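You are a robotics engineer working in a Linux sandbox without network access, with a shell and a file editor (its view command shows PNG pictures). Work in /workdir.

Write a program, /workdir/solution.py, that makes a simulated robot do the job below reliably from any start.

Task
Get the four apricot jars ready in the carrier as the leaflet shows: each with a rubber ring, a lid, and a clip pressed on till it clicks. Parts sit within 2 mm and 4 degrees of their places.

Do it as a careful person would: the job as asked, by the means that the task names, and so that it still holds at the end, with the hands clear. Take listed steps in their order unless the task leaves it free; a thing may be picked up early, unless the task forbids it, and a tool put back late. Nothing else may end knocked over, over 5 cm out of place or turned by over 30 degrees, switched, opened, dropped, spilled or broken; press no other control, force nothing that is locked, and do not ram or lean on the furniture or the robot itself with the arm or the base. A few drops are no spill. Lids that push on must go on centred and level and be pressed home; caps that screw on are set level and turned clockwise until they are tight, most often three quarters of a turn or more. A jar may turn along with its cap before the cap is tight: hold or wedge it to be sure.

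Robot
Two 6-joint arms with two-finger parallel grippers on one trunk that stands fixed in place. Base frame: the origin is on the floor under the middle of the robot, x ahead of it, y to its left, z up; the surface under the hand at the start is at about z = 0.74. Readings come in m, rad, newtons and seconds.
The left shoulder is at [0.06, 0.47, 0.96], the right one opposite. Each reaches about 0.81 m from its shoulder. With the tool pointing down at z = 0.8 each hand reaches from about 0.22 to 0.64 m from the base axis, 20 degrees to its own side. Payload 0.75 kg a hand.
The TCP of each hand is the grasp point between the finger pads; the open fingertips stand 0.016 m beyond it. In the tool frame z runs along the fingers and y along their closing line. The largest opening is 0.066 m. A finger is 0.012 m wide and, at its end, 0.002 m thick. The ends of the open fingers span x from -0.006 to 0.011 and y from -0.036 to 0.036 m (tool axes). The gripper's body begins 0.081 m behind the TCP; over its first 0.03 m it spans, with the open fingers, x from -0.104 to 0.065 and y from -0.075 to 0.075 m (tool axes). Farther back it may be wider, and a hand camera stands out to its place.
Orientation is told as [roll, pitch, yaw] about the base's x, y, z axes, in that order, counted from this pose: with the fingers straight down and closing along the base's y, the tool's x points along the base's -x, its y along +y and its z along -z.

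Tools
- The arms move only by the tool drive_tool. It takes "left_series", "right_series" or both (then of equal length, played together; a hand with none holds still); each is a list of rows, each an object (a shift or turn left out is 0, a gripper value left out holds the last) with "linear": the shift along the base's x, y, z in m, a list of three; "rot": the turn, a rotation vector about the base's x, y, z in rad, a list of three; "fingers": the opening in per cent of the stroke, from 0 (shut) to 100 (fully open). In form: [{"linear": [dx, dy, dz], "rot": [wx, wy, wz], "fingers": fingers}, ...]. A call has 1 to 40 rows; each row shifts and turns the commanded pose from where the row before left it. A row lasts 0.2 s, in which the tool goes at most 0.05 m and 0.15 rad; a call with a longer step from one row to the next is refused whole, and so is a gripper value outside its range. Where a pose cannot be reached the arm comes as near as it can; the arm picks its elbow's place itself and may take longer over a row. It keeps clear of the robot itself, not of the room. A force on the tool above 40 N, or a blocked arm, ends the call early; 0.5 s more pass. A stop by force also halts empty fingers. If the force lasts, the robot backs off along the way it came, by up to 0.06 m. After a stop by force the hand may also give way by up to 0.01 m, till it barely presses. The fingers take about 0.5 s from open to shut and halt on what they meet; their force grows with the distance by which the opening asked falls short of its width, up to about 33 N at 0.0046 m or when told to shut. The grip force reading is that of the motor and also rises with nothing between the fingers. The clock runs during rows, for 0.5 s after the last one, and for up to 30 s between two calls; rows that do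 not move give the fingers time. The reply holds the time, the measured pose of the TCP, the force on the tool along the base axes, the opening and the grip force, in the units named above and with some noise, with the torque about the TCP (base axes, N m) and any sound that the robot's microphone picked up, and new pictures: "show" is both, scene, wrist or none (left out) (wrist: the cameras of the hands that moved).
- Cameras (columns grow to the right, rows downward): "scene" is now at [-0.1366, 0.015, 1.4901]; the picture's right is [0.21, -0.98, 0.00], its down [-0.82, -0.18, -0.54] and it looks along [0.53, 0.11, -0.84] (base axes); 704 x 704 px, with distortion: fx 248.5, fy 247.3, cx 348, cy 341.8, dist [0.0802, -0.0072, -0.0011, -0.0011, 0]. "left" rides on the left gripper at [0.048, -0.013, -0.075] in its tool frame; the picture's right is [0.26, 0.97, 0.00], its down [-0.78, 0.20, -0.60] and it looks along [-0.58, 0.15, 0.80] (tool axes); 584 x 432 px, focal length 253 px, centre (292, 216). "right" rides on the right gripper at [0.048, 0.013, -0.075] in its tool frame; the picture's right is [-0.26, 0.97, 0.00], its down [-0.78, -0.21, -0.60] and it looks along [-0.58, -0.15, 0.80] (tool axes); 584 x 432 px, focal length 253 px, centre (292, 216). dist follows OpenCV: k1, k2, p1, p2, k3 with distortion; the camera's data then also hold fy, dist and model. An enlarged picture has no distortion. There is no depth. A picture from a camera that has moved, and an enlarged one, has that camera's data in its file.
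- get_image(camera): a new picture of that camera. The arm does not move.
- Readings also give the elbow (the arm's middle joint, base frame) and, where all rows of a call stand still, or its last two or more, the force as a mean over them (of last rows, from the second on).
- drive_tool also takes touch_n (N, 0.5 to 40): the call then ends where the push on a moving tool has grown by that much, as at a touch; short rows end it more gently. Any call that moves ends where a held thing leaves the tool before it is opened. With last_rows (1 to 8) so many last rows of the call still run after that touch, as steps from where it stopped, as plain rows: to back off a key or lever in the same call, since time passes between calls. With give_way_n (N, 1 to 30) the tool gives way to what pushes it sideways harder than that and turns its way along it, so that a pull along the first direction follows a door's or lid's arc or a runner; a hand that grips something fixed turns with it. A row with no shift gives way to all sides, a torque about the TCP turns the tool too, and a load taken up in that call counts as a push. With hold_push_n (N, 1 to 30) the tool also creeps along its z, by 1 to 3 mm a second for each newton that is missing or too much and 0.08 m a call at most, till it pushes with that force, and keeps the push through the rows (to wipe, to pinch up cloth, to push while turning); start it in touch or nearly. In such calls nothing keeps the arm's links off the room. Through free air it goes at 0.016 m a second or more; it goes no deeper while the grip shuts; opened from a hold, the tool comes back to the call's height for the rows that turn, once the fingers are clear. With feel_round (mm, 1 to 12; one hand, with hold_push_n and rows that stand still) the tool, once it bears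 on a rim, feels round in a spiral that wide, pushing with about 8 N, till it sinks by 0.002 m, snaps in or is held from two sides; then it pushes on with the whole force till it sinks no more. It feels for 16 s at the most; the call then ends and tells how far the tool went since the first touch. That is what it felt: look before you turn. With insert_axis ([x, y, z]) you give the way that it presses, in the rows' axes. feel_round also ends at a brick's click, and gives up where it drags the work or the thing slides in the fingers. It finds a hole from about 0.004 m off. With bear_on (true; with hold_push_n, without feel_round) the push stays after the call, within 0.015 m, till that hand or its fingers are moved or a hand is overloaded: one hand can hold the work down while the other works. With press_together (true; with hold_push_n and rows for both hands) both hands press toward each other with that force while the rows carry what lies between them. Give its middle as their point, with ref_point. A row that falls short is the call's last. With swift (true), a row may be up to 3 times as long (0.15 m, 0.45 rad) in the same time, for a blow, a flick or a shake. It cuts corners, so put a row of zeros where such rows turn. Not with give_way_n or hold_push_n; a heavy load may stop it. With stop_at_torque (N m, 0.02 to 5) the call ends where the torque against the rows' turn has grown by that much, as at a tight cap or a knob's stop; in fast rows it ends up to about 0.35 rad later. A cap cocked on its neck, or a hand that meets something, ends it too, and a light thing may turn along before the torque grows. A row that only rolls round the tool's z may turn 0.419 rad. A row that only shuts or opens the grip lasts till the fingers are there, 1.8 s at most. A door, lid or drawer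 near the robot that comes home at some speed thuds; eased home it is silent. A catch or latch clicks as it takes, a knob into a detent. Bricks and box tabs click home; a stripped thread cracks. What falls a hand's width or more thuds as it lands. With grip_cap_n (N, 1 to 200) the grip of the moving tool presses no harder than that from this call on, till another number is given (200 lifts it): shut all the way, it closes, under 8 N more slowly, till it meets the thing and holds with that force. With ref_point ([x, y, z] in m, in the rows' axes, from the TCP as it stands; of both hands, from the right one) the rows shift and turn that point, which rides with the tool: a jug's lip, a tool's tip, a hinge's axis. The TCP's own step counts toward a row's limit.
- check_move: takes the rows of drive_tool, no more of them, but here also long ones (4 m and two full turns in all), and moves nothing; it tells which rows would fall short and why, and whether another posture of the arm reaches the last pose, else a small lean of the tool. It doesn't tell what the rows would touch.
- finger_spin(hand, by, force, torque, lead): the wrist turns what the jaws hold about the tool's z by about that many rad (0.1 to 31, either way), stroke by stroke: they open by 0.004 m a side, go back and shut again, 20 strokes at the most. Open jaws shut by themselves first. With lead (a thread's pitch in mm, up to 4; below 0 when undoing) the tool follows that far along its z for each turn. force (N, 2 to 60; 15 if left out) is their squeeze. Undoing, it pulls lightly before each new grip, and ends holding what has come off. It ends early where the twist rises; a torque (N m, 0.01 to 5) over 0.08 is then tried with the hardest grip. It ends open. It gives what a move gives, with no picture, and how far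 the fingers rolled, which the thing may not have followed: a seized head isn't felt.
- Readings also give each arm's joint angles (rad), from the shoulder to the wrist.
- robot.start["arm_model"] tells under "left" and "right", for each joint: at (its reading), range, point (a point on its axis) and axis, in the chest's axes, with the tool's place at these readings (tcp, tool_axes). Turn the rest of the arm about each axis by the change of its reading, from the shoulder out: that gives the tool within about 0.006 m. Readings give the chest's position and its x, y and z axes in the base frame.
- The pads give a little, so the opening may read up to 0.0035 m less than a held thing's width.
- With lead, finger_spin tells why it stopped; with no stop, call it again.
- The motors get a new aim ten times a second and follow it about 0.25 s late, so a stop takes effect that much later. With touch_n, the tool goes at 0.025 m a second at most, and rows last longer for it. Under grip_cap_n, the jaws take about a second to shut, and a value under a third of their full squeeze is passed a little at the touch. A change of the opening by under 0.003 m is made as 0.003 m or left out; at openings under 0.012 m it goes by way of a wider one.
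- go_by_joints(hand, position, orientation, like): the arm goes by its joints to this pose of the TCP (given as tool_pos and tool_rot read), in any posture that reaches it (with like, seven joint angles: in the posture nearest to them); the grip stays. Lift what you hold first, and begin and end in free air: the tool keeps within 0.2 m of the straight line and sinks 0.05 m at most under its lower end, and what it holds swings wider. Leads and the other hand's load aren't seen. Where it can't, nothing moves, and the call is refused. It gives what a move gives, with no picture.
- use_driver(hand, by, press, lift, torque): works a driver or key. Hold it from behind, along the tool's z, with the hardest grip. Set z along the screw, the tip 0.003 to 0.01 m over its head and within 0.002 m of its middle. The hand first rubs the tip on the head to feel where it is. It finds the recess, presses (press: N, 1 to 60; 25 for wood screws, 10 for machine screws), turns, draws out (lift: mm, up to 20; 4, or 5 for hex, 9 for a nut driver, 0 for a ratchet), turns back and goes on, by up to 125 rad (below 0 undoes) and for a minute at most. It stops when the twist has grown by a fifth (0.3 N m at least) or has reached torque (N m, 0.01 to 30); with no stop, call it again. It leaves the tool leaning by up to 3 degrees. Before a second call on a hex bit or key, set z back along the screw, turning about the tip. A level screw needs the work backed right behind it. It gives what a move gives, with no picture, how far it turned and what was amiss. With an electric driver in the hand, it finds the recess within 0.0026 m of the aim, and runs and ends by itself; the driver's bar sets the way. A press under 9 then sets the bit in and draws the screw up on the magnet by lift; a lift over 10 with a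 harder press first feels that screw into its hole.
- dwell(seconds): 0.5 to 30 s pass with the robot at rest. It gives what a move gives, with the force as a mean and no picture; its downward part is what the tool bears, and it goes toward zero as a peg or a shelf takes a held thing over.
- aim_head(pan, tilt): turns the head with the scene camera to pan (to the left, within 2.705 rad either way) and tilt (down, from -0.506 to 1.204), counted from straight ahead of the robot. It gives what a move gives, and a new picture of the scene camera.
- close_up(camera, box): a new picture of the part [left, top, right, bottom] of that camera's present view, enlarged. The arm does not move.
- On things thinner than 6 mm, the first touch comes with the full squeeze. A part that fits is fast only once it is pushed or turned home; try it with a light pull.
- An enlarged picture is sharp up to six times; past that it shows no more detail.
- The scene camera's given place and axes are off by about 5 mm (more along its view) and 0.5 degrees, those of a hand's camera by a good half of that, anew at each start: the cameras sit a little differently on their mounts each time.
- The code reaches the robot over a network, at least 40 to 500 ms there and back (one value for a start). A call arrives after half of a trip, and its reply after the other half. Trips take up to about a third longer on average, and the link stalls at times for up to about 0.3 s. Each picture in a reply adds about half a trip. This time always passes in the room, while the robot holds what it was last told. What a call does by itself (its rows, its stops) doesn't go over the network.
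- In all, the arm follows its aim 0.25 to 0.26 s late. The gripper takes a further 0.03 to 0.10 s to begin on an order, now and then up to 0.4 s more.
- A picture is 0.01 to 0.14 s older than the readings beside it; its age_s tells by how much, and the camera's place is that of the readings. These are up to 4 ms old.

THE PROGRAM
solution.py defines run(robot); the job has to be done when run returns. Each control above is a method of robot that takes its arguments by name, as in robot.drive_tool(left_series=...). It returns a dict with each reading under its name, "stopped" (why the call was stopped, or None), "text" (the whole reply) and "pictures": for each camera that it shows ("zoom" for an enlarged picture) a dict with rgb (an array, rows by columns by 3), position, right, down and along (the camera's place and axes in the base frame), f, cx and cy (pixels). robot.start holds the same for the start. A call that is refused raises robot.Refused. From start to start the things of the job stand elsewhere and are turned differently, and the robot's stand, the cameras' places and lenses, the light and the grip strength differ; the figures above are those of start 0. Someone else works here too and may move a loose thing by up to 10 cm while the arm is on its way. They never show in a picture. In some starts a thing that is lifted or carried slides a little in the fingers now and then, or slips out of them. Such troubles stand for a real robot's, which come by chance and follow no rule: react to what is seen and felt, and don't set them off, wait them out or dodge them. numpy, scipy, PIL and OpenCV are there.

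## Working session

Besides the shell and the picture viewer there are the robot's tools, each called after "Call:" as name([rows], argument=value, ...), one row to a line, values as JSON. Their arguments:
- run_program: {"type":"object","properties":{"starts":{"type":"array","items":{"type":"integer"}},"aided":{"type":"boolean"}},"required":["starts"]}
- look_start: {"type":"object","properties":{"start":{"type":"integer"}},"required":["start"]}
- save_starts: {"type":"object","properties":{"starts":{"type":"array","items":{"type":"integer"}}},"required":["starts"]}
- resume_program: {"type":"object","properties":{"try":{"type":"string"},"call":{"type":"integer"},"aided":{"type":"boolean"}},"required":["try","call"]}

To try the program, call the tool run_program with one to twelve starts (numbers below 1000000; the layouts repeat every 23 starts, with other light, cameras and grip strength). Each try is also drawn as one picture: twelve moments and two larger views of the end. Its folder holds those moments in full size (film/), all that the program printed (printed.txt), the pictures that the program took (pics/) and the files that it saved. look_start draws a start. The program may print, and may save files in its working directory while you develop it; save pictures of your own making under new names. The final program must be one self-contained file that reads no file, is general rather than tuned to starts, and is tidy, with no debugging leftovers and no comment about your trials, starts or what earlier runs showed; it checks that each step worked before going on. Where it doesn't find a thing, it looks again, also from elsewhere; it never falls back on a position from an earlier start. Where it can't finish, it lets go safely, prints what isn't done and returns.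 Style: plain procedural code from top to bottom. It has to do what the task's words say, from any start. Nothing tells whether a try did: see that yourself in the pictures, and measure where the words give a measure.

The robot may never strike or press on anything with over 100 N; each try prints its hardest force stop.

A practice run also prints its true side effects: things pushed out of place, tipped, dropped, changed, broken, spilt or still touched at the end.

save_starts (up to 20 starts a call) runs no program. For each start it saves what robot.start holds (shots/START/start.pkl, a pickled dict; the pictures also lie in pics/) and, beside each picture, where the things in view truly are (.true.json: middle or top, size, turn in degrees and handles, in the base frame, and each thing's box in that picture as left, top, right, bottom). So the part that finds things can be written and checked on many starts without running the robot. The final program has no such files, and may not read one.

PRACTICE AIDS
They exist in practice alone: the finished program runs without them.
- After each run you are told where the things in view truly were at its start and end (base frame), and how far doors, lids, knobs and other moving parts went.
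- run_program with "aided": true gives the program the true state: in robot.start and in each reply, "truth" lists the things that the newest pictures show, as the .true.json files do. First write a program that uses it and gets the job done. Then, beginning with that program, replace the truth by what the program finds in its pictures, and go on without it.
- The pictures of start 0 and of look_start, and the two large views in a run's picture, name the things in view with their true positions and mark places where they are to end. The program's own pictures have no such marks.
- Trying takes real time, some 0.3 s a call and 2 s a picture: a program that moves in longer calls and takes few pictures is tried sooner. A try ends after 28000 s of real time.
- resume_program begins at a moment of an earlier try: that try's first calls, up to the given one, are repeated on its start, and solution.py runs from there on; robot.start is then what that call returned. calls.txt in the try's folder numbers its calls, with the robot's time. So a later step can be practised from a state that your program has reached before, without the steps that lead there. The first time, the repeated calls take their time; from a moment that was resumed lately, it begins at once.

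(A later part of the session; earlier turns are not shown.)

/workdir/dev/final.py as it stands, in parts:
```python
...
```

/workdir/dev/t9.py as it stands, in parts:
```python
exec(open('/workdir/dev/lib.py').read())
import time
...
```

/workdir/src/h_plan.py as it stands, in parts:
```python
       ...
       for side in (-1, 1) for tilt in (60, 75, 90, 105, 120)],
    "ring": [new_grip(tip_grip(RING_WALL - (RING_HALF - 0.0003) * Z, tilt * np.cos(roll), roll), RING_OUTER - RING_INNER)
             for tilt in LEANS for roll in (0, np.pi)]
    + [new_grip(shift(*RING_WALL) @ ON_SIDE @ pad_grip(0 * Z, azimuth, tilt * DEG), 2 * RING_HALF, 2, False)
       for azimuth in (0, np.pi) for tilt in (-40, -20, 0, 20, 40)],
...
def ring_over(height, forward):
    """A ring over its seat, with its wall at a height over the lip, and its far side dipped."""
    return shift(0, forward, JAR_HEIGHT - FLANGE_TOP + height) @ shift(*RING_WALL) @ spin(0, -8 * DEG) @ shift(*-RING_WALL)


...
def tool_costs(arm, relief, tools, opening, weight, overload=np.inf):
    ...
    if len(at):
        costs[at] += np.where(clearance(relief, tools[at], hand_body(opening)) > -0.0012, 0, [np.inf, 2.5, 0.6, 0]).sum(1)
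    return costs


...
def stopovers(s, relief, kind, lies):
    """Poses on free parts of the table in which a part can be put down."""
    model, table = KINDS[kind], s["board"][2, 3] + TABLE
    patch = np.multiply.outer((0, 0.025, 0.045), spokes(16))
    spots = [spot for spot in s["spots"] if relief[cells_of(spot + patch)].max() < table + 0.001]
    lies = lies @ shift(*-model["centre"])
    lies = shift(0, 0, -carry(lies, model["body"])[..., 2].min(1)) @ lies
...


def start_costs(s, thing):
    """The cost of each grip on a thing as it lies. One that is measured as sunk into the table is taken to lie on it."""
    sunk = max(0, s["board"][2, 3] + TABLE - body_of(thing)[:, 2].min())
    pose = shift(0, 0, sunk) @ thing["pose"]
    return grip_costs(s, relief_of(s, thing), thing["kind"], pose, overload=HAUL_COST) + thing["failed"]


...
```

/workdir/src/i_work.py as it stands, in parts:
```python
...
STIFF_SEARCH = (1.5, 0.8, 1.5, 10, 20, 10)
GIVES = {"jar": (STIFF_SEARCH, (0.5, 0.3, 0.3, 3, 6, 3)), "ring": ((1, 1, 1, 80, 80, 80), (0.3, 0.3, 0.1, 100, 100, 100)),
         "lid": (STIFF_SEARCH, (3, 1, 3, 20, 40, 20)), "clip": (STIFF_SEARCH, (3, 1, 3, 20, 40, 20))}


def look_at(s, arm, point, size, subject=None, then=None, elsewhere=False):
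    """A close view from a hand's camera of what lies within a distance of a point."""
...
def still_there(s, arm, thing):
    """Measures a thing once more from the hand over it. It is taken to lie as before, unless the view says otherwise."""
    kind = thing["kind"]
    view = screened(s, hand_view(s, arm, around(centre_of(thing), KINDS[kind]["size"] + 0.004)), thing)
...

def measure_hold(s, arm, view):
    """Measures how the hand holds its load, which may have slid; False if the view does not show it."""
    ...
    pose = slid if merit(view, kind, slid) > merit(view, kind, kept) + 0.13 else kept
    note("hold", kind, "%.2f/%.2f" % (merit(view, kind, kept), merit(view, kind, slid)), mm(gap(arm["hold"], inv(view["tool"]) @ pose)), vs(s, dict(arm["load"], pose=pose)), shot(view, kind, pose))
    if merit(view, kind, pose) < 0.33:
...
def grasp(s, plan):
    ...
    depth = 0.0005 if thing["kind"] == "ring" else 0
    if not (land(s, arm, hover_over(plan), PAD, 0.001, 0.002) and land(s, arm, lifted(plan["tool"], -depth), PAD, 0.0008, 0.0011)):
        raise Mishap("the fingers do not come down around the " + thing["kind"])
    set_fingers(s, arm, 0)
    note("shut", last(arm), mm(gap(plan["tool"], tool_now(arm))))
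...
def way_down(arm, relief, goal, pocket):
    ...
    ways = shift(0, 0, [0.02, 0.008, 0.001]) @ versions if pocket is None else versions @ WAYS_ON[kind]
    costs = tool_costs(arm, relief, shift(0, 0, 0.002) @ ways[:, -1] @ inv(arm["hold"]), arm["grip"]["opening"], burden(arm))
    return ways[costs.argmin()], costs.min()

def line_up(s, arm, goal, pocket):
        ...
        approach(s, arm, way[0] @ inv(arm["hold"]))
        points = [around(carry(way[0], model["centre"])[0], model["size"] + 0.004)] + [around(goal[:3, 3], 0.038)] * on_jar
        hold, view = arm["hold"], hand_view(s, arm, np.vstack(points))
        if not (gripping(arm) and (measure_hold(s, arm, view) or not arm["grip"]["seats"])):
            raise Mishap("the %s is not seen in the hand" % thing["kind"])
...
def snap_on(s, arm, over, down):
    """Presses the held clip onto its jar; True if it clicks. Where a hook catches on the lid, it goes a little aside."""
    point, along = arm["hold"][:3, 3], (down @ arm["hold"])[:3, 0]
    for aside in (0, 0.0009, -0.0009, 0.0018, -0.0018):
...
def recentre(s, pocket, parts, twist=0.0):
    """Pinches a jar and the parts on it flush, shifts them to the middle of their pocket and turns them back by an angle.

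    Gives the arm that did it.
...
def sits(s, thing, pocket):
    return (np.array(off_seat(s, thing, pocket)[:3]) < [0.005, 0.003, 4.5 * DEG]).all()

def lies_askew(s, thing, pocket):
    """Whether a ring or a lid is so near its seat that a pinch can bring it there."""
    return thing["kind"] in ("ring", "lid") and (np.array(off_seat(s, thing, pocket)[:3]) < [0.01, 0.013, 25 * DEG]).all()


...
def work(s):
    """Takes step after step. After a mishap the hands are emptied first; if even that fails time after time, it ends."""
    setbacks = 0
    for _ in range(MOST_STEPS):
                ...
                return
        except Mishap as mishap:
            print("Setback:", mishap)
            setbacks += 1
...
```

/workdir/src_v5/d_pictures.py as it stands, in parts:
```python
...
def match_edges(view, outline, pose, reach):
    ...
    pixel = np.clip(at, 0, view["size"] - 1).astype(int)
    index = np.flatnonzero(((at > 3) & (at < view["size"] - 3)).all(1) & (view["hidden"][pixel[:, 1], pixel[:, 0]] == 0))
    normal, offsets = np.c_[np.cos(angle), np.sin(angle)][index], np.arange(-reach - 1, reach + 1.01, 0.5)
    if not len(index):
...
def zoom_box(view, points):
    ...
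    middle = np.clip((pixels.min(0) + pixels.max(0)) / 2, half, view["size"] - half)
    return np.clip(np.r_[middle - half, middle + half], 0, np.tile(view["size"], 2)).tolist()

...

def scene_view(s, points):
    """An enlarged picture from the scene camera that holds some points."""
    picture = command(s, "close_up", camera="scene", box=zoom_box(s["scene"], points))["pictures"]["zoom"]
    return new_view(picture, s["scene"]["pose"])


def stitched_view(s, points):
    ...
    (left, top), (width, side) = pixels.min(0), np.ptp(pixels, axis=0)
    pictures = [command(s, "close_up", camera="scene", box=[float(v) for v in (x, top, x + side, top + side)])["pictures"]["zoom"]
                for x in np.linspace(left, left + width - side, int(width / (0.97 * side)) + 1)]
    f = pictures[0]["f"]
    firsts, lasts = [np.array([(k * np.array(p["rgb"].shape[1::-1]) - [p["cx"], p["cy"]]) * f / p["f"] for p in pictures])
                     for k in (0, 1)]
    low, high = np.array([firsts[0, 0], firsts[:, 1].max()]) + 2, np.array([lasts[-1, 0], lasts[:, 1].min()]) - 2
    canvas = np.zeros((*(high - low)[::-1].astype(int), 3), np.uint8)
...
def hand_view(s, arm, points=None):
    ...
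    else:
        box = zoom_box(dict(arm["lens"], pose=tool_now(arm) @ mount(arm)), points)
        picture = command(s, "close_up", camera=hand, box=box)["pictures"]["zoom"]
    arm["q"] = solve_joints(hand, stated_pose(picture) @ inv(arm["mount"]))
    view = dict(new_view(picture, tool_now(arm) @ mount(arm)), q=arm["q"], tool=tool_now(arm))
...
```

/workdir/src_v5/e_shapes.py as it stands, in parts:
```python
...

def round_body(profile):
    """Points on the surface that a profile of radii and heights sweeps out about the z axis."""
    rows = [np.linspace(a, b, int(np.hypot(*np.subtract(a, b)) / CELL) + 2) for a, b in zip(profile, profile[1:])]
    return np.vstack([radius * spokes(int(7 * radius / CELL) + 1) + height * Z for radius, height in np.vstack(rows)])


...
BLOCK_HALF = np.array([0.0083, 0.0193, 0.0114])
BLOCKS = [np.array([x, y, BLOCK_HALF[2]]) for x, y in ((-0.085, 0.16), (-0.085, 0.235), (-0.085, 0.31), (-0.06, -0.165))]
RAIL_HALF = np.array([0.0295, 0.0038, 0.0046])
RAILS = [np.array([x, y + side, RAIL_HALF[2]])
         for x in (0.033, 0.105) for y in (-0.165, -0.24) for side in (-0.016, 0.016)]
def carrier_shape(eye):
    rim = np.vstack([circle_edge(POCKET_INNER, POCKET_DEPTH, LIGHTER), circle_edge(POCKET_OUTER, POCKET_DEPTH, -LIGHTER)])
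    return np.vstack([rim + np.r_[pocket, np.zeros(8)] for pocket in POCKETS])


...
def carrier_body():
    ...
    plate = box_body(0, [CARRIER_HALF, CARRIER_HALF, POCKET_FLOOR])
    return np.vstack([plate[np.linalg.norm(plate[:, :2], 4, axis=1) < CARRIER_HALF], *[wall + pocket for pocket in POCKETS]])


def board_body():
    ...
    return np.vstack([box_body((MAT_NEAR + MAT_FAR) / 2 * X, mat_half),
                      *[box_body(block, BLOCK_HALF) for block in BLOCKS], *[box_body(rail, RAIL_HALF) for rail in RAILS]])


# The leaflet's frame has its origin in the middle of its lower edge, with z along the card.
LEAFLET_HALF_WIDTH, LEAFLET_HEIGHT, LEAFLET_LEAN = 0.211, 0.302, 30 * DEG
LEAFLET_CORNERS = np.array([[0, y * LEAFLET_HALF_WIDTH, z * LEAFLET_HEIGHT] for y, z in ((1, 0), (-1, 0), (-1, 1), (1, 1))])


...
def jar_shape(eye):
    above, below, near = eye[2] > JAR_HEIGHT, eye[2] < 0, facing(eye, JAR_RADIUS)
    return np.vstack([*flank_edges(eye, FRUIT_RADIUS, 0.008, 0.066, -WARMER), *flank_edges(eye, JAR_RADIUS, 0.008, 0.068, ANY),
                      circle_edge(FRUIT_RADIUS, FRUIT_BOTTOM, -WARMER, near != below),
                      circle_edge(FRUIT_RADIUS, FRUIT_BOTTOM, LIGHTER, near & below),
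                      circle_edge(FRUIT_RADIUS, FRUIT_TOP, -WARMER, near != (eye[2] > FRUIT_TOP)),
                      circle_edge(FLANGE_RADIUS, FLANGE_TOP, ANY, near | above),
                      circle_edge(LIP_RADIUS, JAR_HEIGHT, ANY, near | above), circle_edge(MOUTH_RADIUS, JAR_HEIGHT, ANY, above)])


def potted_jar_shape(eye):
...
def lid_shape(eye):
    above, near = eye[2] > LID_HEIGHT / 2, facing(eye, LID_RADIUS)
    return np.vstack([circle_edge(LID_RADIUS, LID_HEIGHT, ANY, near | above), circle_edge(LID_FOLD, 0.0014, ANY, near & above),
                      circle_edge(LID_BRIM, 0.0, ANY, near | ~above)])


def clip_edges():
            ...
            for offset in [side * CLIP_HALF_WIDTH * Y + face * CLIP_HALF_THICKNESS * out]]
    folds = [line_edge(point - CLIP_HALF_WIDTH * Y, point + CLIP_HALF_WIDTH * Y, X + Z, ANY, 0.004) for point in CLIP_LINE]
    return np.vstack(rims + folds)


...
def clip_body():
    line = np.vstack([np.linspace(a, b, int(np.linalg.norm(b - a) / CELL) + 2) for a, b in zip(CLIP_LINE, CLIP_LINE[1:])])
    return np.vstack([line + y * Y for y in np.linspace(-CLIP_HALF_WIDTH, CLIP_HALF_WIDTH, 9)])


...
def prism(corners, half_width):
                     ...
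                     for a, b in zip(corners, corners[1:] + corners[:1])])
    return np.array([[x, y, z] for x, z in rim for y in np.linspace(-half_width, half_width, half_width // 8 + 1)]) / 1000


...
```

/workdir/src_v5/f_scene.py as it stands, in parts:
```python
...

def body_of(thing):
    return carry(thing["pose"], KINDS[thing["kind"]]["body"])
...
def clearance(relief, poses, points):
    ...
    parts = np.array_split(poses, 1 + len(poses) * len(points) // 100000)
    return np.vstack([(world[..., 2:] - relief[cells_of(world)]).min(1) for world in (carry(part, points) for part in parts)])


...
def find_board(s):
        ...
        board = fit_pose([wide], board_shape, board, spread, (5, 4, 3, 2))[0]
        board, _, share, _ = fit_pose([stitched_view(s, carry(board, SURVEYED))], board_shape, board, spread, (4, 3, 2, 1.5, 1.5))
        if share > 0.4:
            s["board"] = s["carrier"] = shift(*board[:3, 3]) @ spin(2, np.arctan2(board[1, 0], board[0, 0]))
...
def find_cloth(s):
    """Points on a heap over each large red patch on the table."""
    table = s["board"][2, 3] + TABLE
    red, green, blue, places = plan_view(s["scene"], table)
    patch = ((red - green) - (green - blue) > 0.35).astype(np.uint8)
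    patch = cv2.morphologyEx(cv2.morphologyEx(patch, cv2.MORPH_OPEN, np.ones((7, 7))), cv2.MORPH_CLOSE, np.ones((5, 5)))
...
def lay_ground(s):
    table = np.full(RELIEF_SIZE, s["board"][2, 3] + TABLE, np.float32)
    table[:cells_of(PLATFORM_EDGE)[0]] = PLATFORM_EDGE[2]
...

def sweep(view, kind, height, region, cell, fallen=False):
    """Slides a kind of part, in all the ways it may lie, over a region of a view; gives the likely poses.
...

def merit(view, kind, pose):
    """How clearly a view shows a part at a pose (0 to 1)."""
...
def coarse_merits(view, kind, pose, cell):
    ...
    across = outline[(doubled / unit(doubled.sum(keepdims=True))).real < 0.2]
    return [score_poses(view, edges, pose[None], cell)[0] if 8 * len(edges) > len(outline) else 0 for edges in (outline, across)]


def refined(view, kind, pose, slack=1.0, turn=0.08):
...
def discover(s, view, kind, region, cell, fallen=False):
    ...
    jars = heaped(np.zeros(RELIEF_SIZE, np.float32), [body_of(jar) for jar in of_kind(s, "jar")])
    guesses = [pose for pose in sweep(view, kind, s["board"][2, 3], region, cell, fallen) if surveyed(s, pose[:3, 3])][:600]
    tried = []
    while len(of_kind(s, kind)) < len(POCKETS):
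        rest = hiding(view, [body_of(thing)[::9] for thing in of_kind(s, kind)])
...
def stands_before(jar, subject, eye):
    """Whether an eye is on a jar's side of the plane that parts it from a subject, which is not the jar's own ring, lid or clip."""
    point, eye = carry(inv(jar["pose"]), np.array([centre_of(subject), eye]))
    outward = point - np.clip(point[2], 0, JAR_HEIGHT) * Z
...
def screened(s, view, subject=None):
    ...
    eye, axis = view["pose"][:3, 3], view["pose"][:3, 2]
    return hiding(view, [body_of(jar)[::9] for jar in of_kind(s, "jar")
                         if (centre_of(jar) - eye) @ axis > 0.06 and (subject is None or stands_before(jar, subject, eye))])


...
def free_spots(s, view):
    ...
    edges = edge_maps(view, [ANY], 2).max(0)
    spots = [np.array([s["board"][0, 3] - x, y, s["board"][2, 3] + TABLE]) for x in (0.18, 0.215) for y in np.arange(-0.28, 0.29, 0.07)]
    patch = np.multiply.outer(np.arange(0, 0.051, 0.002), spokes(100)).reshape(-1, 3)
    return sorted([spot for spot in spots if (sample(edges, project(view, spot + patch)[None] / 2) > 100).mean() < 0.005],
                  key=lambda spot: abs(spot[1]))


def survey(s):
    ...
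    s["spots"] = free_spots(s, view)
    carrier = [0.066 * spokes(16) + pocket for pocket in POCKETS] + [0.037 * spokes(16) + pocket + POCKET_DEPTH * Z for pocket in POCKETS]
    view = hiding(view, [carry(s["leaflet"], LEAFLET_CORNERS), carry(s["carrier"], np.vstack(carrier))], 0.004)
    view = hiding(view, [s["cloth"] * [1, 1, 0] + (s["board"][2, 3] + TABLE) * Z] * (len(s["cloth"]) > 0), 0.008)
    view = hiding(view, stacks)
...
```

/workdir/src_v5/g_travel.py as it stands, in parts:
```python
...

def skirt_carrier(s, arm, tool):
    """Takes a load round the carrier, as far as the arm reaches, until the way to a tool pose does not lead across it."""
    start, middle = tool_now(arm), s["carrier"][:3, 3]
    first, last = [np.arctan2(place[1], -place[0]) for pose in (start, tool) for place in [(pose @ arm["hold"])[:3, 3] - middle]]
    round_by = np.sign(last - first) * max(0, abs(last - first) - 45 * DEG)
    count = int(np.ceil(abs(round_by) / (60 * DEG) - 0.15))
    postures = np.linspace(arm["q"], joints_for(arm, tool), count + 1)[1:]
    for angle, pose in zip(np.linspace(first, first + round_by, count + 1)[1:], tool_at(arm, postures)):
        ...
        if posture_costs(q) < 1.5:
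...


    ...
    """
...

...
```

```bash
cd /workdir && python3 - <<'E'
exec(open('/workdir/dev/ed.py').read())
f='d_pictures.py'
sub(f,'''    index = np.flatnonzero(((at > 3) & (at < view["size"] - 3)).all(1) & (view["hidden"][pixel[:, 1], pixel[:, 0]] == 0))
''','''    inside = ((at > 3) & (at < view["size"] - 3)).all(1)
    index = np.flatnonzero(inside & (view["hidden"][pixel[:, 1], pixel[:, 0]] == 0))
''')
sub(f,'''def scene_view(s, points):
    """An enlarged picture from the scene camera that holds some points."""
    picture = command(s, "close_up", camera="scene", box=zoom_box(s["scene"], points))["pictures"]["zoom"]
    return new_view(picture, s["scene"]["pose"])
''','''def enlarged(s, camera, box):
    return command(s, "close_up", camera=camera, box=[float(edge) for edge in box])["pictures"]["zoom"]


def scene_view(s, points):
    """An enlarged picture from the scene camera that holds some points."""
    return new_view(enlarged(s, "scene", zoom_box(s["scene"], points)), s["scene"]["pose"])
''')
sub(f,'''np.tile(view["size"], 2)).tolist()''','''np.tile(view["size"], 2))''')
sub(f,'''    pictures = [command(s, "close_up", camera="scene", box=[float(v) for v in (x, top, x + side, top + side)])["pictures"]["zoom"]
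''','''    pictures = [enlarged(s, "scene", (x, top, x + side, top + side))
''')
sub(f,'''    firsts, lasts = [np.array([(k * np.array(p["rgb"].shape[1::-1]) - [p["cx"], p["cy"]]) * f / p["f"] for p in pictures])
                     for k in (0, 1)]
''','''    firsts = np.array([np.array([-p["cx"], -p["cy"]]) * f / p["f"] for p in pictures])
    lasts = firsts + [np.array(p["rgb"].shape[1::-1]) * f / p["f"] for p in pictures]
''')
sub(f,'''        box = zoom_box(dict(arm["lens"], pose=tool_now(arm) @ mount(arm)), points)
        picture = command(s, "close_up", camera=hand, box=box)["pictures"]["zoom"]
''','''        picture = enlarged(s, hand, zoom_box(dict(arm["lens"], pose=tool_now(arm) @ mount(arm)), points))
''')
f='e_shapes.py'
sub(f,'''BLOCKS = [np.array([x, y, BLOCK_HALF[2]]) for x, y in ((-0.085, 0.16), (-0.085, 0.235), (-0.085, 0.31), (-0.06, -0.165))]
''','''BLOCKS = [np.array([x, y, BLOCK_HALF[2]])
          for x, y in ((-0.085, 0.16), (-0.085, 0.235), (-0.085, 0.31), (-0.06, -0.165))]
''')
sub(f,'''    rim = np.vstack([circle_edge(POCKET_INNER, POCKET_DEPTH, LIGHTER), circle_edge(POCKET_OUTER, POCKET_DEPTH, -LIGHTER)])
''','''    rim = np.vstack([circle_edge(POCKET_INNER, POCKET_DEPTH, LIGHTER),
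                     circle_edge(POCKET_OUTER, POCKET_DEPTH, -LIGHTER)])
''')
sub(f,'''    return np.vstack([plate[np.linalg.norm(plate[:, :2], 4, axis=1) < CARRIER_HALF], *[wall + pocket for pocket in POCKETS]])
''','''    plate = plate[np.linalg.norm(plate[:, :2], 4, axis=1) < CARRIER_HALF]
    return np.vstack([plate, *[wall + pocket for pocket in POCKETS]])
''')
sub(f,'''                      *[box_body(block, BLOCK_HALF) for block in BLOCKS], *[box_body(rail, RAIL_HALF) for rail in RAILS]])
''','''                      *[box_body(block, BLOCK_HALF) for block in BLOCKS],
                      *[box_body(rail, RAIL_HALF) for rail in RAILS]])
''')
sub(f,'''LEAFLET_CORNERS = np.array([[0, y * LEAFLET_HALF_WIDTH, z * LEAFLET_HEIGHT] for y, z in ((1, 0), (-1, 0), (-1, 1), (1, 1))])
''','''LEAFLET_CORNERS = np.array([[0, 1, 0], [0, -1, 0], [0, -1, 1], [0, 1, 1]]) * [0, LEAFLET_HALF_WIDTH, LEAFLET_HEIGHT]
''')
sub(f,'''    return np.vstack([*flank_edges(eye, FRUIT_RADIUS, 0.008, 0.066, -WARMER), *flank_edges(eye, JAR_RADIUS, 0.008, 0.068, ANY),
''','''    return np.vstack([*flank_edges(eye, FRUIT_RADIUS, 0.008, 0.066, -WARMER),
                      *flank_edges(eye, JAR_RADIUS, 0.008, 0.068, ANY),
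''')
sub(f,'''                      circle_edge(LIP_RADIUS, JAR_HEIGHT, ANY, near | above), circle_edge(MOUTH_RADIUS, JAR_HEIGHT, ANY, above)])
''','''                      circle_edge(LIP_RADIUS, JAR_HEIGHT, ANY, near | above),
                      circle_edge(MOUTH_RADIUS, JAR_HEIGHT, ANY, above)])
''')
sub(f,'''    return np.vstack([circle_edge(LID_RADIUS, LID_HEIGHT, ANY, near | above), circle_edge(LID_FOLD, 0.0014, ANY, near & above),
''','''    return np.vstack([circle_edge(LID_RADIUS, LID_HEIGHT, ANY, near | above),
                      circle_edge(LID_FOLD, 0.0014, ANY, near & above),
''')
sub(f,'''    folds = [line_edge(point - CLIP_HALF_WIDTH * Y, point + CLIP_HALF_WIDTH * Y, X + Z, ANY, 0.004) for point in CLIP_LINE]
''','''    folds = [line_edge(point - CLIP_HALF_WIDTH * Y, point + CLIP_HALF_WIDTH * Y, X + Z, ANY, 0.004)
             for point in CLIP_LINE]
''')
sub(f,'''    line = np.vstack([np.linspace(a, b, int(np.linalg.norm(b - a) / CELL) + 2) for a, b in zip(CLIP_LINE, CLIP_LINE[1:])])
    return np.vstack([line + y * Y for y in np.linspace(-CLIP_HALF_WIDTH, CLIP_HALF_WIDTH, 9)])
''','''    return np.vstack([points_along(CLIP_LINE) + y * Y for y in np.linspace(-CLIP_HALF_WIDTH, CLIP_HALF_WIDTH, 9)])
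''')
sub(f,'''def round_body(profile):
    """Points on the surface that a profile of radii and heights sweeps out about the z axis."""
    rows = [np.linspace(a, b, int(np.hypot(*np.subtract(a, b)) / CELL) + 2) for a, b in zip(profile, profile[1:])]
    return np.vstack([radius * spokes(int(7 * radius / CELL) + 1) + height * Z for radius, height in np.vstack(rows)])
''','''def points_along(corners):
    return np.vstack([np.linspace(a, b, int(np.linalg.norm(np.subtract(a, b)) / CELL) + 2)
                      for a, b in zip(corners, corners[1:])])


def round_body(profile):
    """Points on the surface that a profile of radii and heights sweeps out about the z axis."""
    return np.vstack([radius * spokes(int(7 * radius / CELL) + 1) + z * Z for radius, z in points_along(profile)])
''')
sub(f,'''    return np.array([[x, y, z] for x, z in rim for y in np.linspace(-half_width, half_width, half_width // 8 + 1)]) / 1000
''','''    across = np.linspace(-half_width, half_width, half_width // 8 + 1)
    return np.array([[x, y, z] for x, z in rim for y in across]) / 1000
''')
f='f_scene.py'
sub(f,'''    return np.vstack([(world[..., 2:] - relief[cells_of(world)]).min(1) for world in (carry(part, points) for part in parts)])
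''','''    bodies = (carry(part, points) for part in parts)
    return np.vstack([(body[..., 2:] - relief[cells_of(body)]).min(1) for body in bodies])
''')
sub(f,'''        board, _, share, _ = fit_pose([stitched_view(s, carry(board, SURVEYED))], board_shape, board, spread, (4, 3, 2, 1.5, 1.5))
''','''        sharp = stitched_view(s, carry(board, SURVEYED))
        board, _, share, _ = fit_pose([sharp], board_shape, board, spread, (4, 3, 2, 1.5, 1.5))
''')
between(f,'def sweep(','def merit(','''def ways_to_lie(kind, height, fallen):
    """Stacks of poses about a part's centre, each with that centre's height when the part rests at a height.

    A part that has fallen may also lean on something, or lie on top of it.
    """
    model = KINDS[kind]
    ways = [(lies, height) for lies in model["lies"]]
    if fallen:
        ways += [(lies, height + over) for lies in model["lies"] for over in (0.015, 0.03)]
        ways += [(turns(24) @ spin(0, lean * DEG), height + 0.004) for lean in model["leans"]]
    ways = [(lies @ shift(*-model["centre"]), floor) for lies, floor in ways]
    return [(lies, floor - carry(lies[0], model["body"])[:, 2].min()) for lies, floor in ways]


def busy_tiles(maps, corners, side):
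    """The first cells of the square tiles between some corners in and around which the maps show edges."""
    busy, before, after = maps.max(0) > 1.5 * UNSEEN_SCORE, side // 4, side * 5 // 4
    tiles = zip(*grid(*[range(int(low), int(high), side) for low, high in zip(corners.min(0), corners.max(0))]))
    return [np.array([x, y]) for x, y in tiles
            if busy[max(0, y - before):y + after, max(0, x - before):x + after].sum() > 0.7 * side]


def sweep(view, kind, height, region, cell, fallen):
    """Slides a kind of part, in all the ways it may lie, over a region of a view; gives the likely poses."""
    shape, found = KINDS[kind]["shape"], []
    mixes, side = mixes_of(shape(Z)), max(8, round(0.09 * view["f"] / cell))
    pad = side + round(0.07 * pixels_per_metre(view, region.mean(0)) / cell)
    maps = np.where(view["hidden"][cell // 2::cell, cell // 2::cell], UNSEEN_SCORE, edge_maps(view, mixes, cell))
    tiles = busy_tiles(maps, np.clip(project(view, region), 0, view["size"]) / cell, side)
    maps = np.pad(maps, ((0, 0), (pad, pad), (pad, pad)), constant_values=UNSEEN_SCORE)
    windows = np.lib.stride_tricks.sliding_window_view(maps, (side, side), (1, 2))
    for lies, lift in ways_to_lie(kind, height, fallen):
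        for tile in tiles:
            scores = []
            for pose in shift(*point_at(view, (tile + side // 2 + 0.5) * cell, lift)) @ lies:
                layer, *places = map_places(view, outline_in(view, shape, pose, 60), pose, mixes, cell)
                row, column = [np.clip(at + pad - side // 2, 0, n - 1) for at, n in zip(places, windows.shape[1:])]
                scores.append(windows[layer, row, column].sum(0, np.float32) / (255 * len(layer)))
            best, which = np.max(scores, 0), np.argmax(scores, 0)
            for row, column in np.argwhere((best >= cv2.dilate(best, np.ones((7, 7)))) & (best > 0.36)):
                place = point_at(view, (tile + [column, row] + 0.5) * cell, lift)
                found.append((best[row, column], shift(*place) @ lies[which[row, column]]))
    found.sort(key=lambda item: -item[0])
    return [pose for _, pose in found[:2000] if coarse_merits(view, kind, pose, cell)[1] > LEAST_ACROSS]


''')
sub(f,'''    return [score_poses(view, edges, pose[None], cell)[0] if 8 * len(edges) > len(outline) else 0 for edges in (outline, across)]
''','''    return [score_poses(view, edges, pose[None], cell)[0] if 8 * len(edges) > len(outline) else 0
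            for edges in (outline, across)]
''')
sub(f,'''    guesses = [pose for pose in sweep(view, kind, s["board"][2, 3], region, cell, fallen) if surveyed(s, pose[:3, 3])][:600]
    tried = []
''','''    guesses = sweep(view, kind, s["board"][2, 3], region, cell, fallen)
    guesses, tried = [pose for pose in guesses if surveyed(s, pose[:3, 3])][:600], []
''')
sub(f,'''    """Whether an eye is on a jar's side of the plane that parts it from a subject, which is not the jar's own ring, lid or clip."""
''','''    """Whether an eye is on a jar's side of the plane that parts it from a subject. Its own parts do not count."""
''')
sub(f,'''    return hiding(view, [body_of(jar)[::9] for jar in of_kind(s, "jar")
                         if (centre_of(jar) - eye) @ axis > 0.06 and (subject is None or stands_before(jar, subject, eye))])
''','''    jars = [jar for jar in of_kind(s, "jar") if (centre_of(jar) - eye) @ axis > 0.06]
    return hiding(view, [body_of(jar)[::9] for jar in jars if subject is None or stands_before(jar, subject, eye)])
''')
sub(f,'''    spots = [np.array([s["board"][0, 3] - x, y, s["board"][2, 3] + TABLE]) for x in (0.18, 0.215) for y in np.arange(-0.28, 0.29, 0.07)]
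''','''    spots = [np.array([s["board"][0, 3] - x, y, table_height(s)])
             for x in (0.18, 0.215) for y in np.arange(-0.28, 0.29, 0.07)]
''')
sub(f,'''    return sorted([spot for spot in spots if (sample(edges, project(view, spot + patch)[None] / 2) > 100).mean() < 0.005],
                  key=lambda spot: abs(spot[1]))
''','''    bare = [spot for spot in spots if (sample(edges, project(view, spot + patch)[None] / 2) > 100).mean() < 0.005]
    return sorted(bare, key=lambda spot: abs(spot[1]))
''')
sub(f,'''    carrier = [0.066 * spokes(16) + pocket for pocket in POCKETS] + [0.037 * spokes(16) + pocket + POCKET_DEPTH * Z for pocket in POCKETS]
''','''    carrier = [radius * spokes(16) + pocket + height * Z
               for radius, height in ((0.066, 0), (0.037, POCKET_DEPTH)) for pocket in POCKETS]
''')
sub(f,'''(s["board"][2, 3] + TABLE) * Z]''','''table_height(s) * Z]''')
sub(f,'''    table = s["board"][2, 3] + TABLE
    red, green, blue, places = plan_view(s["scene"], table)
''','''    red, green, blue, places = plan_view(s["scene"], table_height(s))
''')
sub(f,'''np.full(RELIEF_SIZE, s["board"][2, 3] + TABLE, np.float32)''','''np.full(RELIEF_SIZE, table_height(s), np.float32)''')
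sub(f,'''def body_of(thing):''','''def table_height(s):
    return s["board"][2, 3] + TABLE


def body_of(thing):''')
f='g_travel.py'
between(f,'def skirt_carrier(','def withdraw(','''def skirt_carrier(s, arm, tool):
    """Takes a load round the carrier, as far as the arm reaches, until the way to a tool pose is not across it."""
    middle = s["carrier"][:3, 3]
    start, end = [(pose @ arm["hold"])[:3, 3] - middle for pose in (tool_now(arm), tool)]
    first, last = np.arctan2(start[1], -start[0]), np.arctan2(end[1], -end[0])
    round_by = np.sign(last - first) * max(0, abs(last - first) - 45 * DEG)
    count = int(np.ceil(abs(round_by) / (60 * DEG) - 0.15))
    postures = np.linspace(arm["q"], joints_for(arm, tool), count + 1)[1:]
    for angle, pose in zip(np.linspace(first, first + round_by, count + 1)[1:], tool_at(arm, postures)):
        place = middle + [-0.16 * np.cos(angle), 0.16 * np.sin(angle), start[2]]
        q = joints_for(arm, clear_above(s, arm, shift(*place - (pose @ arm["hold"])[:3, 3]) @ pose))
        if posture_costs(q) < 1.5:
            travel(s, arm, q)


''')
sub(f,'''    which, swing, tilt, roll, distance = grid(range(len(points)), np.arange(-75, 76, 25) * DEG, np.arange(-15, 76, 15) * DEG,
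                                              np.arange(0, 360, 30) * DEG, distances)
''','''    which, swing, tilt, roll, distance = grid(range(len(points)), np.arange(-75, 76, 25) * DEG,
                                              np.arange(-15, 76, 15) * DEG, np.arange(0, 360, 30) * DEG, distances)
''')
i=open('src/'+f).read().index('def calibrate(')
t=open('src/'+f).read()[:i]+'''def unlike_postures(s, arm, count):
    """Postures for looking at the board that are as unlike each other as may be."""
    side = np.sign(SHOULDER[arm["hand"]][1])
    points = carry(s["board"], np.array([[-0.03, side * y, 0] for y in (0, 0.1, 0.2)]))
    q, gaze = looking_postures(s, arm, points, (0.22, 0.28), 0.02)
    q = q[gaze[:, 2] < -0.65]
    scaled, chosen = q * [3, 2, 2, 1.5, 1.5, 0.8], [np.abs(q - np.median(q, axis=0)).sum(1).argmin()]
    while len(chosen) < count:
        chosen.append(np.linalg.norm(scaled[:, None] - scaled[chosen], axis=2).min(1).argmax())
    return sorted(q[chosen], key=lambda posture: posture[5])


def calibrate(s, arm, count):
    """Looks at the board from some postures, and fits the arm's errors to what is seen."""
    postures, spread = unlike_postures(s, arm, count), np.array([0.002] * 3 + [0.055] * 3)
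    views, sightings, arm["errors"] = [], [], np.zeros(len(ERROR_SIZES))
    for posture in postures:
        travel(s, arm, posture)
        view = hand_view(s, arm)
        board = search_pose(view, board_shape, s["board"], view["pose"][:3, 3], spread, (5, 3, 2), 2000, 200)
        sightings.append(sight_board(s, view, board, (5, 4, 3, 2, 1.5)))
        views.append(dict(view, maps={}))
    for reaches in (None, (3, 2, 1.5), (1.5, 1.5)):
        if reaches:
            views = [dict(view, pose=tool_at(arm, view["q"]) @ mount(arm)) for view in views]
            sightings = [sight_board(s, screened(s, view), s["board"], reaches) for view in views]
        sightings = [sighting for sighting in sightings if sighting]
        if len(sightings) < 5:
            return
        sizes = fit_errors(s, arm, sightings)
    note("calibrated", arm["hand"], len(sizes), np.round(np.sort(sizes)[[len(sizes) // 2, -2, -1]], 1))
    if (sizes < 3).sum() >= 8:
        arm["doubt"] = CALIBRATED
'''
open('src/'+f,'w').write(t)
f='h_plan.py'
sub(f,'''    "ring": [new_grip(tip_grip(RING_WALL - (RING_HALF - 0.0003) * Z, tilt * np.cos(roll), roll), RING_OUTER - RING_INNER)
             for tilt in LEANS for roll in (0, np.pi)]
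''','''    "ring": [new_grip(tip_grip(RING_WALL - (RING_HALF - 0.0003) * Z, tilt * np.cos(roll), roll),
                      RING_OUTER - RING_INNER) for tilt in LEANS for roll in (0, np.pi)]
''')
sub(f,'''    return shift(0, forward, JAR_HEIGHT - FLANGE_TOP + height) @ shift(*RING_WALL) @ spin(0, -8 * DEG) @ shift(*-RING_WALL)
''','''    dipped = shift(*RING_WALL) @ spin(0, -8 * DEG) @ shift(*-RING_WALL)
    return shift(0, forward, JAR_HEIGHT - FLANGE_TOP + height) @ dipped
''')
sub(f,'''        costs[at] += np.where(clearance(relief, tools[at], hand_body(opening)) > -0.0012, 0, [np.inf, 2.5, 0.6, 0]).sum(1)
''','''        cramped = clearance(relief, tools[at], hand_body(opening)) <= -0.0012
        costs[at] += np.where(cramped, [np.inf, 2.5, 0.6, 0], 0).sum(1)
''')
sub(f,'''    """The cost of each grip on a thing as it lies. One that is measured as sunk into the table is taken to lie on it."""
    sunk = max(0, s["board"][2, 3] + TABLE - body_of(thing)[:, 2].min())
''','''    """The cost of each grip on a thing as it lies. One that seems sunk into the table is taken to lie on it."""
    sunk = max(0, table_height(s) - body_of(thing)[:, 2].min())
''')
sub(f,'''    model, table = KINDS[kind], s["board"][2, 3] + TABLE
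    patch = np.multiply.outer((0, 0.025, 0.045), spokes(16))
    spots = [spot for spot in s["spots"] if relief[cells_of(spot + patch)].max() < table + 0.001]
''','''    model, patch = KINDS[kind], np.multiply.outer((0, 0.025, 0.045), spokes(16))
    spots = [spot for spot in s["spots"] if relief[cells_of(spot + patch)].max() < table_height(s) + 0.001]
''')
f='i_work.py'
sub(f,'''GIVES = {"jar": (STIFF_SEARCH, (0.5, 0.3, 0.3, 3, 6, 3)), "ring": ((1, 1, 1, 80, 80, 80), (0.3, 0.3, 0.1, 100, 100, 100)),
         "lid": (STIFF_SEARCH, (3, 1, 3, 20, 40, 20)), "clip": (STIFF_SEARCH, (3, 1, 3, 20, 40, 20))}
''','''GIVES = {"jar": (STIFF_SEARCH, (0.5, 0.3, 0.3, 3, 6, 3)),
         "ring": ((1, 1, 1, 80, 80, 80), (0.3, 0.3, 0.1, 100, 100, 100)),
         "lid": (STIFF_SEARCH, (3, 1, 3, 20, 40, 20)),
         "clip": (STIFF_SEARCH, (3, 1, 3, 20, 40, 20))}
''')
sub(f,'''    """Measures a thing once more from the hand over it. It is taken to lie as before, unless the view says otherwise."""
''','''    """Measures a thing once more from the hand over it. It lies as before, unless the view says otherwise."""
''')
sub(f,'''def measure_hold(s, arm, view):''','''def measure_hold(arm, view):''')
sub(f,'''vs(s, dict(arm["load"], pose=pose))''','''vs(DEV["s"], dict(arm["load"], pose=pose))''')
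sub(f,'''measure_hold(s, arm, view) or''','''measure_hold(arm, view) or''')
sub(f,'''    if not (land(s, arm, hover_over(plan), PAD, 0.001, 0.002) and land(s, arm, lifted(plan["tool"], -depth), PAD, 0.0008, 0.0011)):
''','''    if not (land(s, arm, hover_over(plan), PAD, 0.001, 0.002)
            and land(s, arm, lifted(plan["tool"], -depth), PAD, 0.0008, 0.0011)):
''')
sub(f,'''    costs = tool_costs(arm, relief, shift(0, 0, 0.002) @ ways[:, -1] @ inv(arm["hold"]), arm["grip"]["opening"], burden(arm))
''','''    tools = shift(0, 0, 0.002) @ ways[:, -1] @ inv(arm["hold"])
    costs = tool_costs(arm, relief, tools, arm["grip"]["opening"], burden(arm))
''')
sub(f,'''        points = [around(carry(way[0], model["centre"])[0], model["size"] + 0.004)] + [around(goal[:3, 3], 0.038)] * on_jar
        hold, view = arm["hold"], hand_view(s, arm, np.vstack(points))
''','''        points = around(carry(way[0], model["centre"])[0], model["size"] + 0.004)
        if on_jar:
            points = np.vstack([points, around(goal[:3, 3], 0.038)])
        hold, view = arm["hold"], hand_view(s, arm, points)
''')
sub(f,'''    """Presses the held clip onto its jar; True if it clicks. Where a hook catches on the lid, it goes a little aside."""
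''','''    """Presses the held clip onto its jar; True if it clicks. If a hook catches on the lid, it goes a little aside."""
''')
sub(f,'''    """Pinches a jar and the parts on it flush, shifts them to the middle of their pocket and turns them back by an angle.
''','''    """Pinches a jar and its parts flush, shifts them to the middle of their pocket and turns them back by an angle.
''')
sub(f,'''    return thing["kind"] in ("ring", "lid") and (np.array(off_seat(s, thing, pocket)[:3]) < [0.01, 0.013, 25 * DEG]).all()
''','''    return thing["kind"] in ("ring", "lid") and np.less(off_seat(s, thing, pocket)[:3], [0.01, 0.013, 25 * DEG]).all()
''')
sub(f,'''(np.array(off_seat(s, thing, pocket)[:3]) < [0.005, 0.003, 4.5 * DEG]).all()''','''np.less(off_seat(s, thing, pocket)[:3], [0.005, 0.003, 4.5 * DEG]).all()''')
sub(f,'''    """Takes step after step. After a mishap the hands are emptied first; if even that fails time after time, it ends."""
''','''    """Takes step after step. After a mishap the hands are emptied first; if that fails time after time, it ends.

    A fit that breaks down on a poor picture counts as a mishap, too.
    """
''')
sub(f,'''        except Mishap as mishap:
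            print("Setback:", mishap)''','''        except (Mishap, ValueError, cv2.error) as mishap:
            print("Setback:", mishap)''')
E
python3 dev/final.py; python3 dev/names.py solution.py x | grep -v shadows; cat dev/t10.py | head -30
```

```text
2243 lines
unused local eye in carrier_shape
unused local eye in leaflet_shape
unused local None in press_home
unused ['run']
exec(open('/workdir/dev/t9.py').read())
NM={"jar":"apricot","ring":"rubber","lid":"lid","clip":"clip"}
for run in sorted(sum([glob.glob('/workdir/runs/%s*'%a) for a in sys.argv[1:]],[])):
    run=os.path.basename(run)
    try: n=states(run)[0]; s=replay(run,n)
    except Exception as e: continue
    if s['things']: continue
    T=pickle.load(open('/workdir/runs/%s/state_%d.pkl'%(run,n),'rb'))['truth']; T=T['things'] if isinstance(T,dict) else T
    o=np.array([t for t in T if 'carrier' in t['name']][0]['centre'])-[0,0,0.015]
    t0=time.time(); survey(s); out=[]
    for k in KINDS:
        tr=[(np.array(t['centre'])-o,t['tilt']) for t in T if NM[k] in t['name']]; f=of_kind(s,k)
        if len(f)<4: out.append('%s only %d'%(k,len(f)))
        for x in f:
            c=carry(inv(s['board']),centre_of(x))[0]; d,tl=min((np.linalg.norm(c-p),tl) for p,tl in tr); ti=np.degrees(np.arccos(x['pose'][2,2]))
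            if d>0.008 or (k!='ring' and abs(ti-tl)>20): out.append('%s @%s off %.0f tilt %.0f/%.0f'%(k,np.round(c*1000),d*1000,ti,tl))
    print(run,'%.0fs'%(time.time()-t0),out,flush=True)
```

```bash
cd /workdir && cat > /tmp/t.py <<'E'
import sys
src=sys.argv[1]
exec(open('/workdir/dev/t9.py').read().replace("exec(open('/workdir/dev/lib.py').read())","exec(open('/workdir/dev/lib.py').read().replace('/workdir/src/','/workdir/%s/'))"%src))
for run in ('042_start82','042_start88'):
    s=replay(run,states(run)[0]); survey(s)
    print(run,len(s['things']),'%.9f'%sum(np.abs(t['pose']).sum() for t in s['things']),len(s['spots']),[ '%.6f'%np.abs(KINDS[k]['body']).sum() for k in KINDS], '%.4f'%s['ground'].astype(float).sum())
E
python3 /tmp/t.py src_v5 & python3 /tmp/t.py src; wait; python3 dev/final.py; cp solution.py final_v1.py; grep -n "note\|truth\|DEV" solution.py
```

```text
042_start82 16 90.613127584 16 ['986.423796', '57.982292', '108.013609', '28.582480'] 489962.7968
042_start88 15 88.155151233 11 ['986.423796', '57.982292', '108.013609', '28.582480'] 487390.7410
042_start82 16 90.613127584 16 ['986.423796', '57.982292', '108.013609', '28.582480'] 489962.7968
042_start88 15 88.155151233 11 ['986.423796', '57.982292', '108.013609', '28.582480'] 487390.7410
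2243 lines
```

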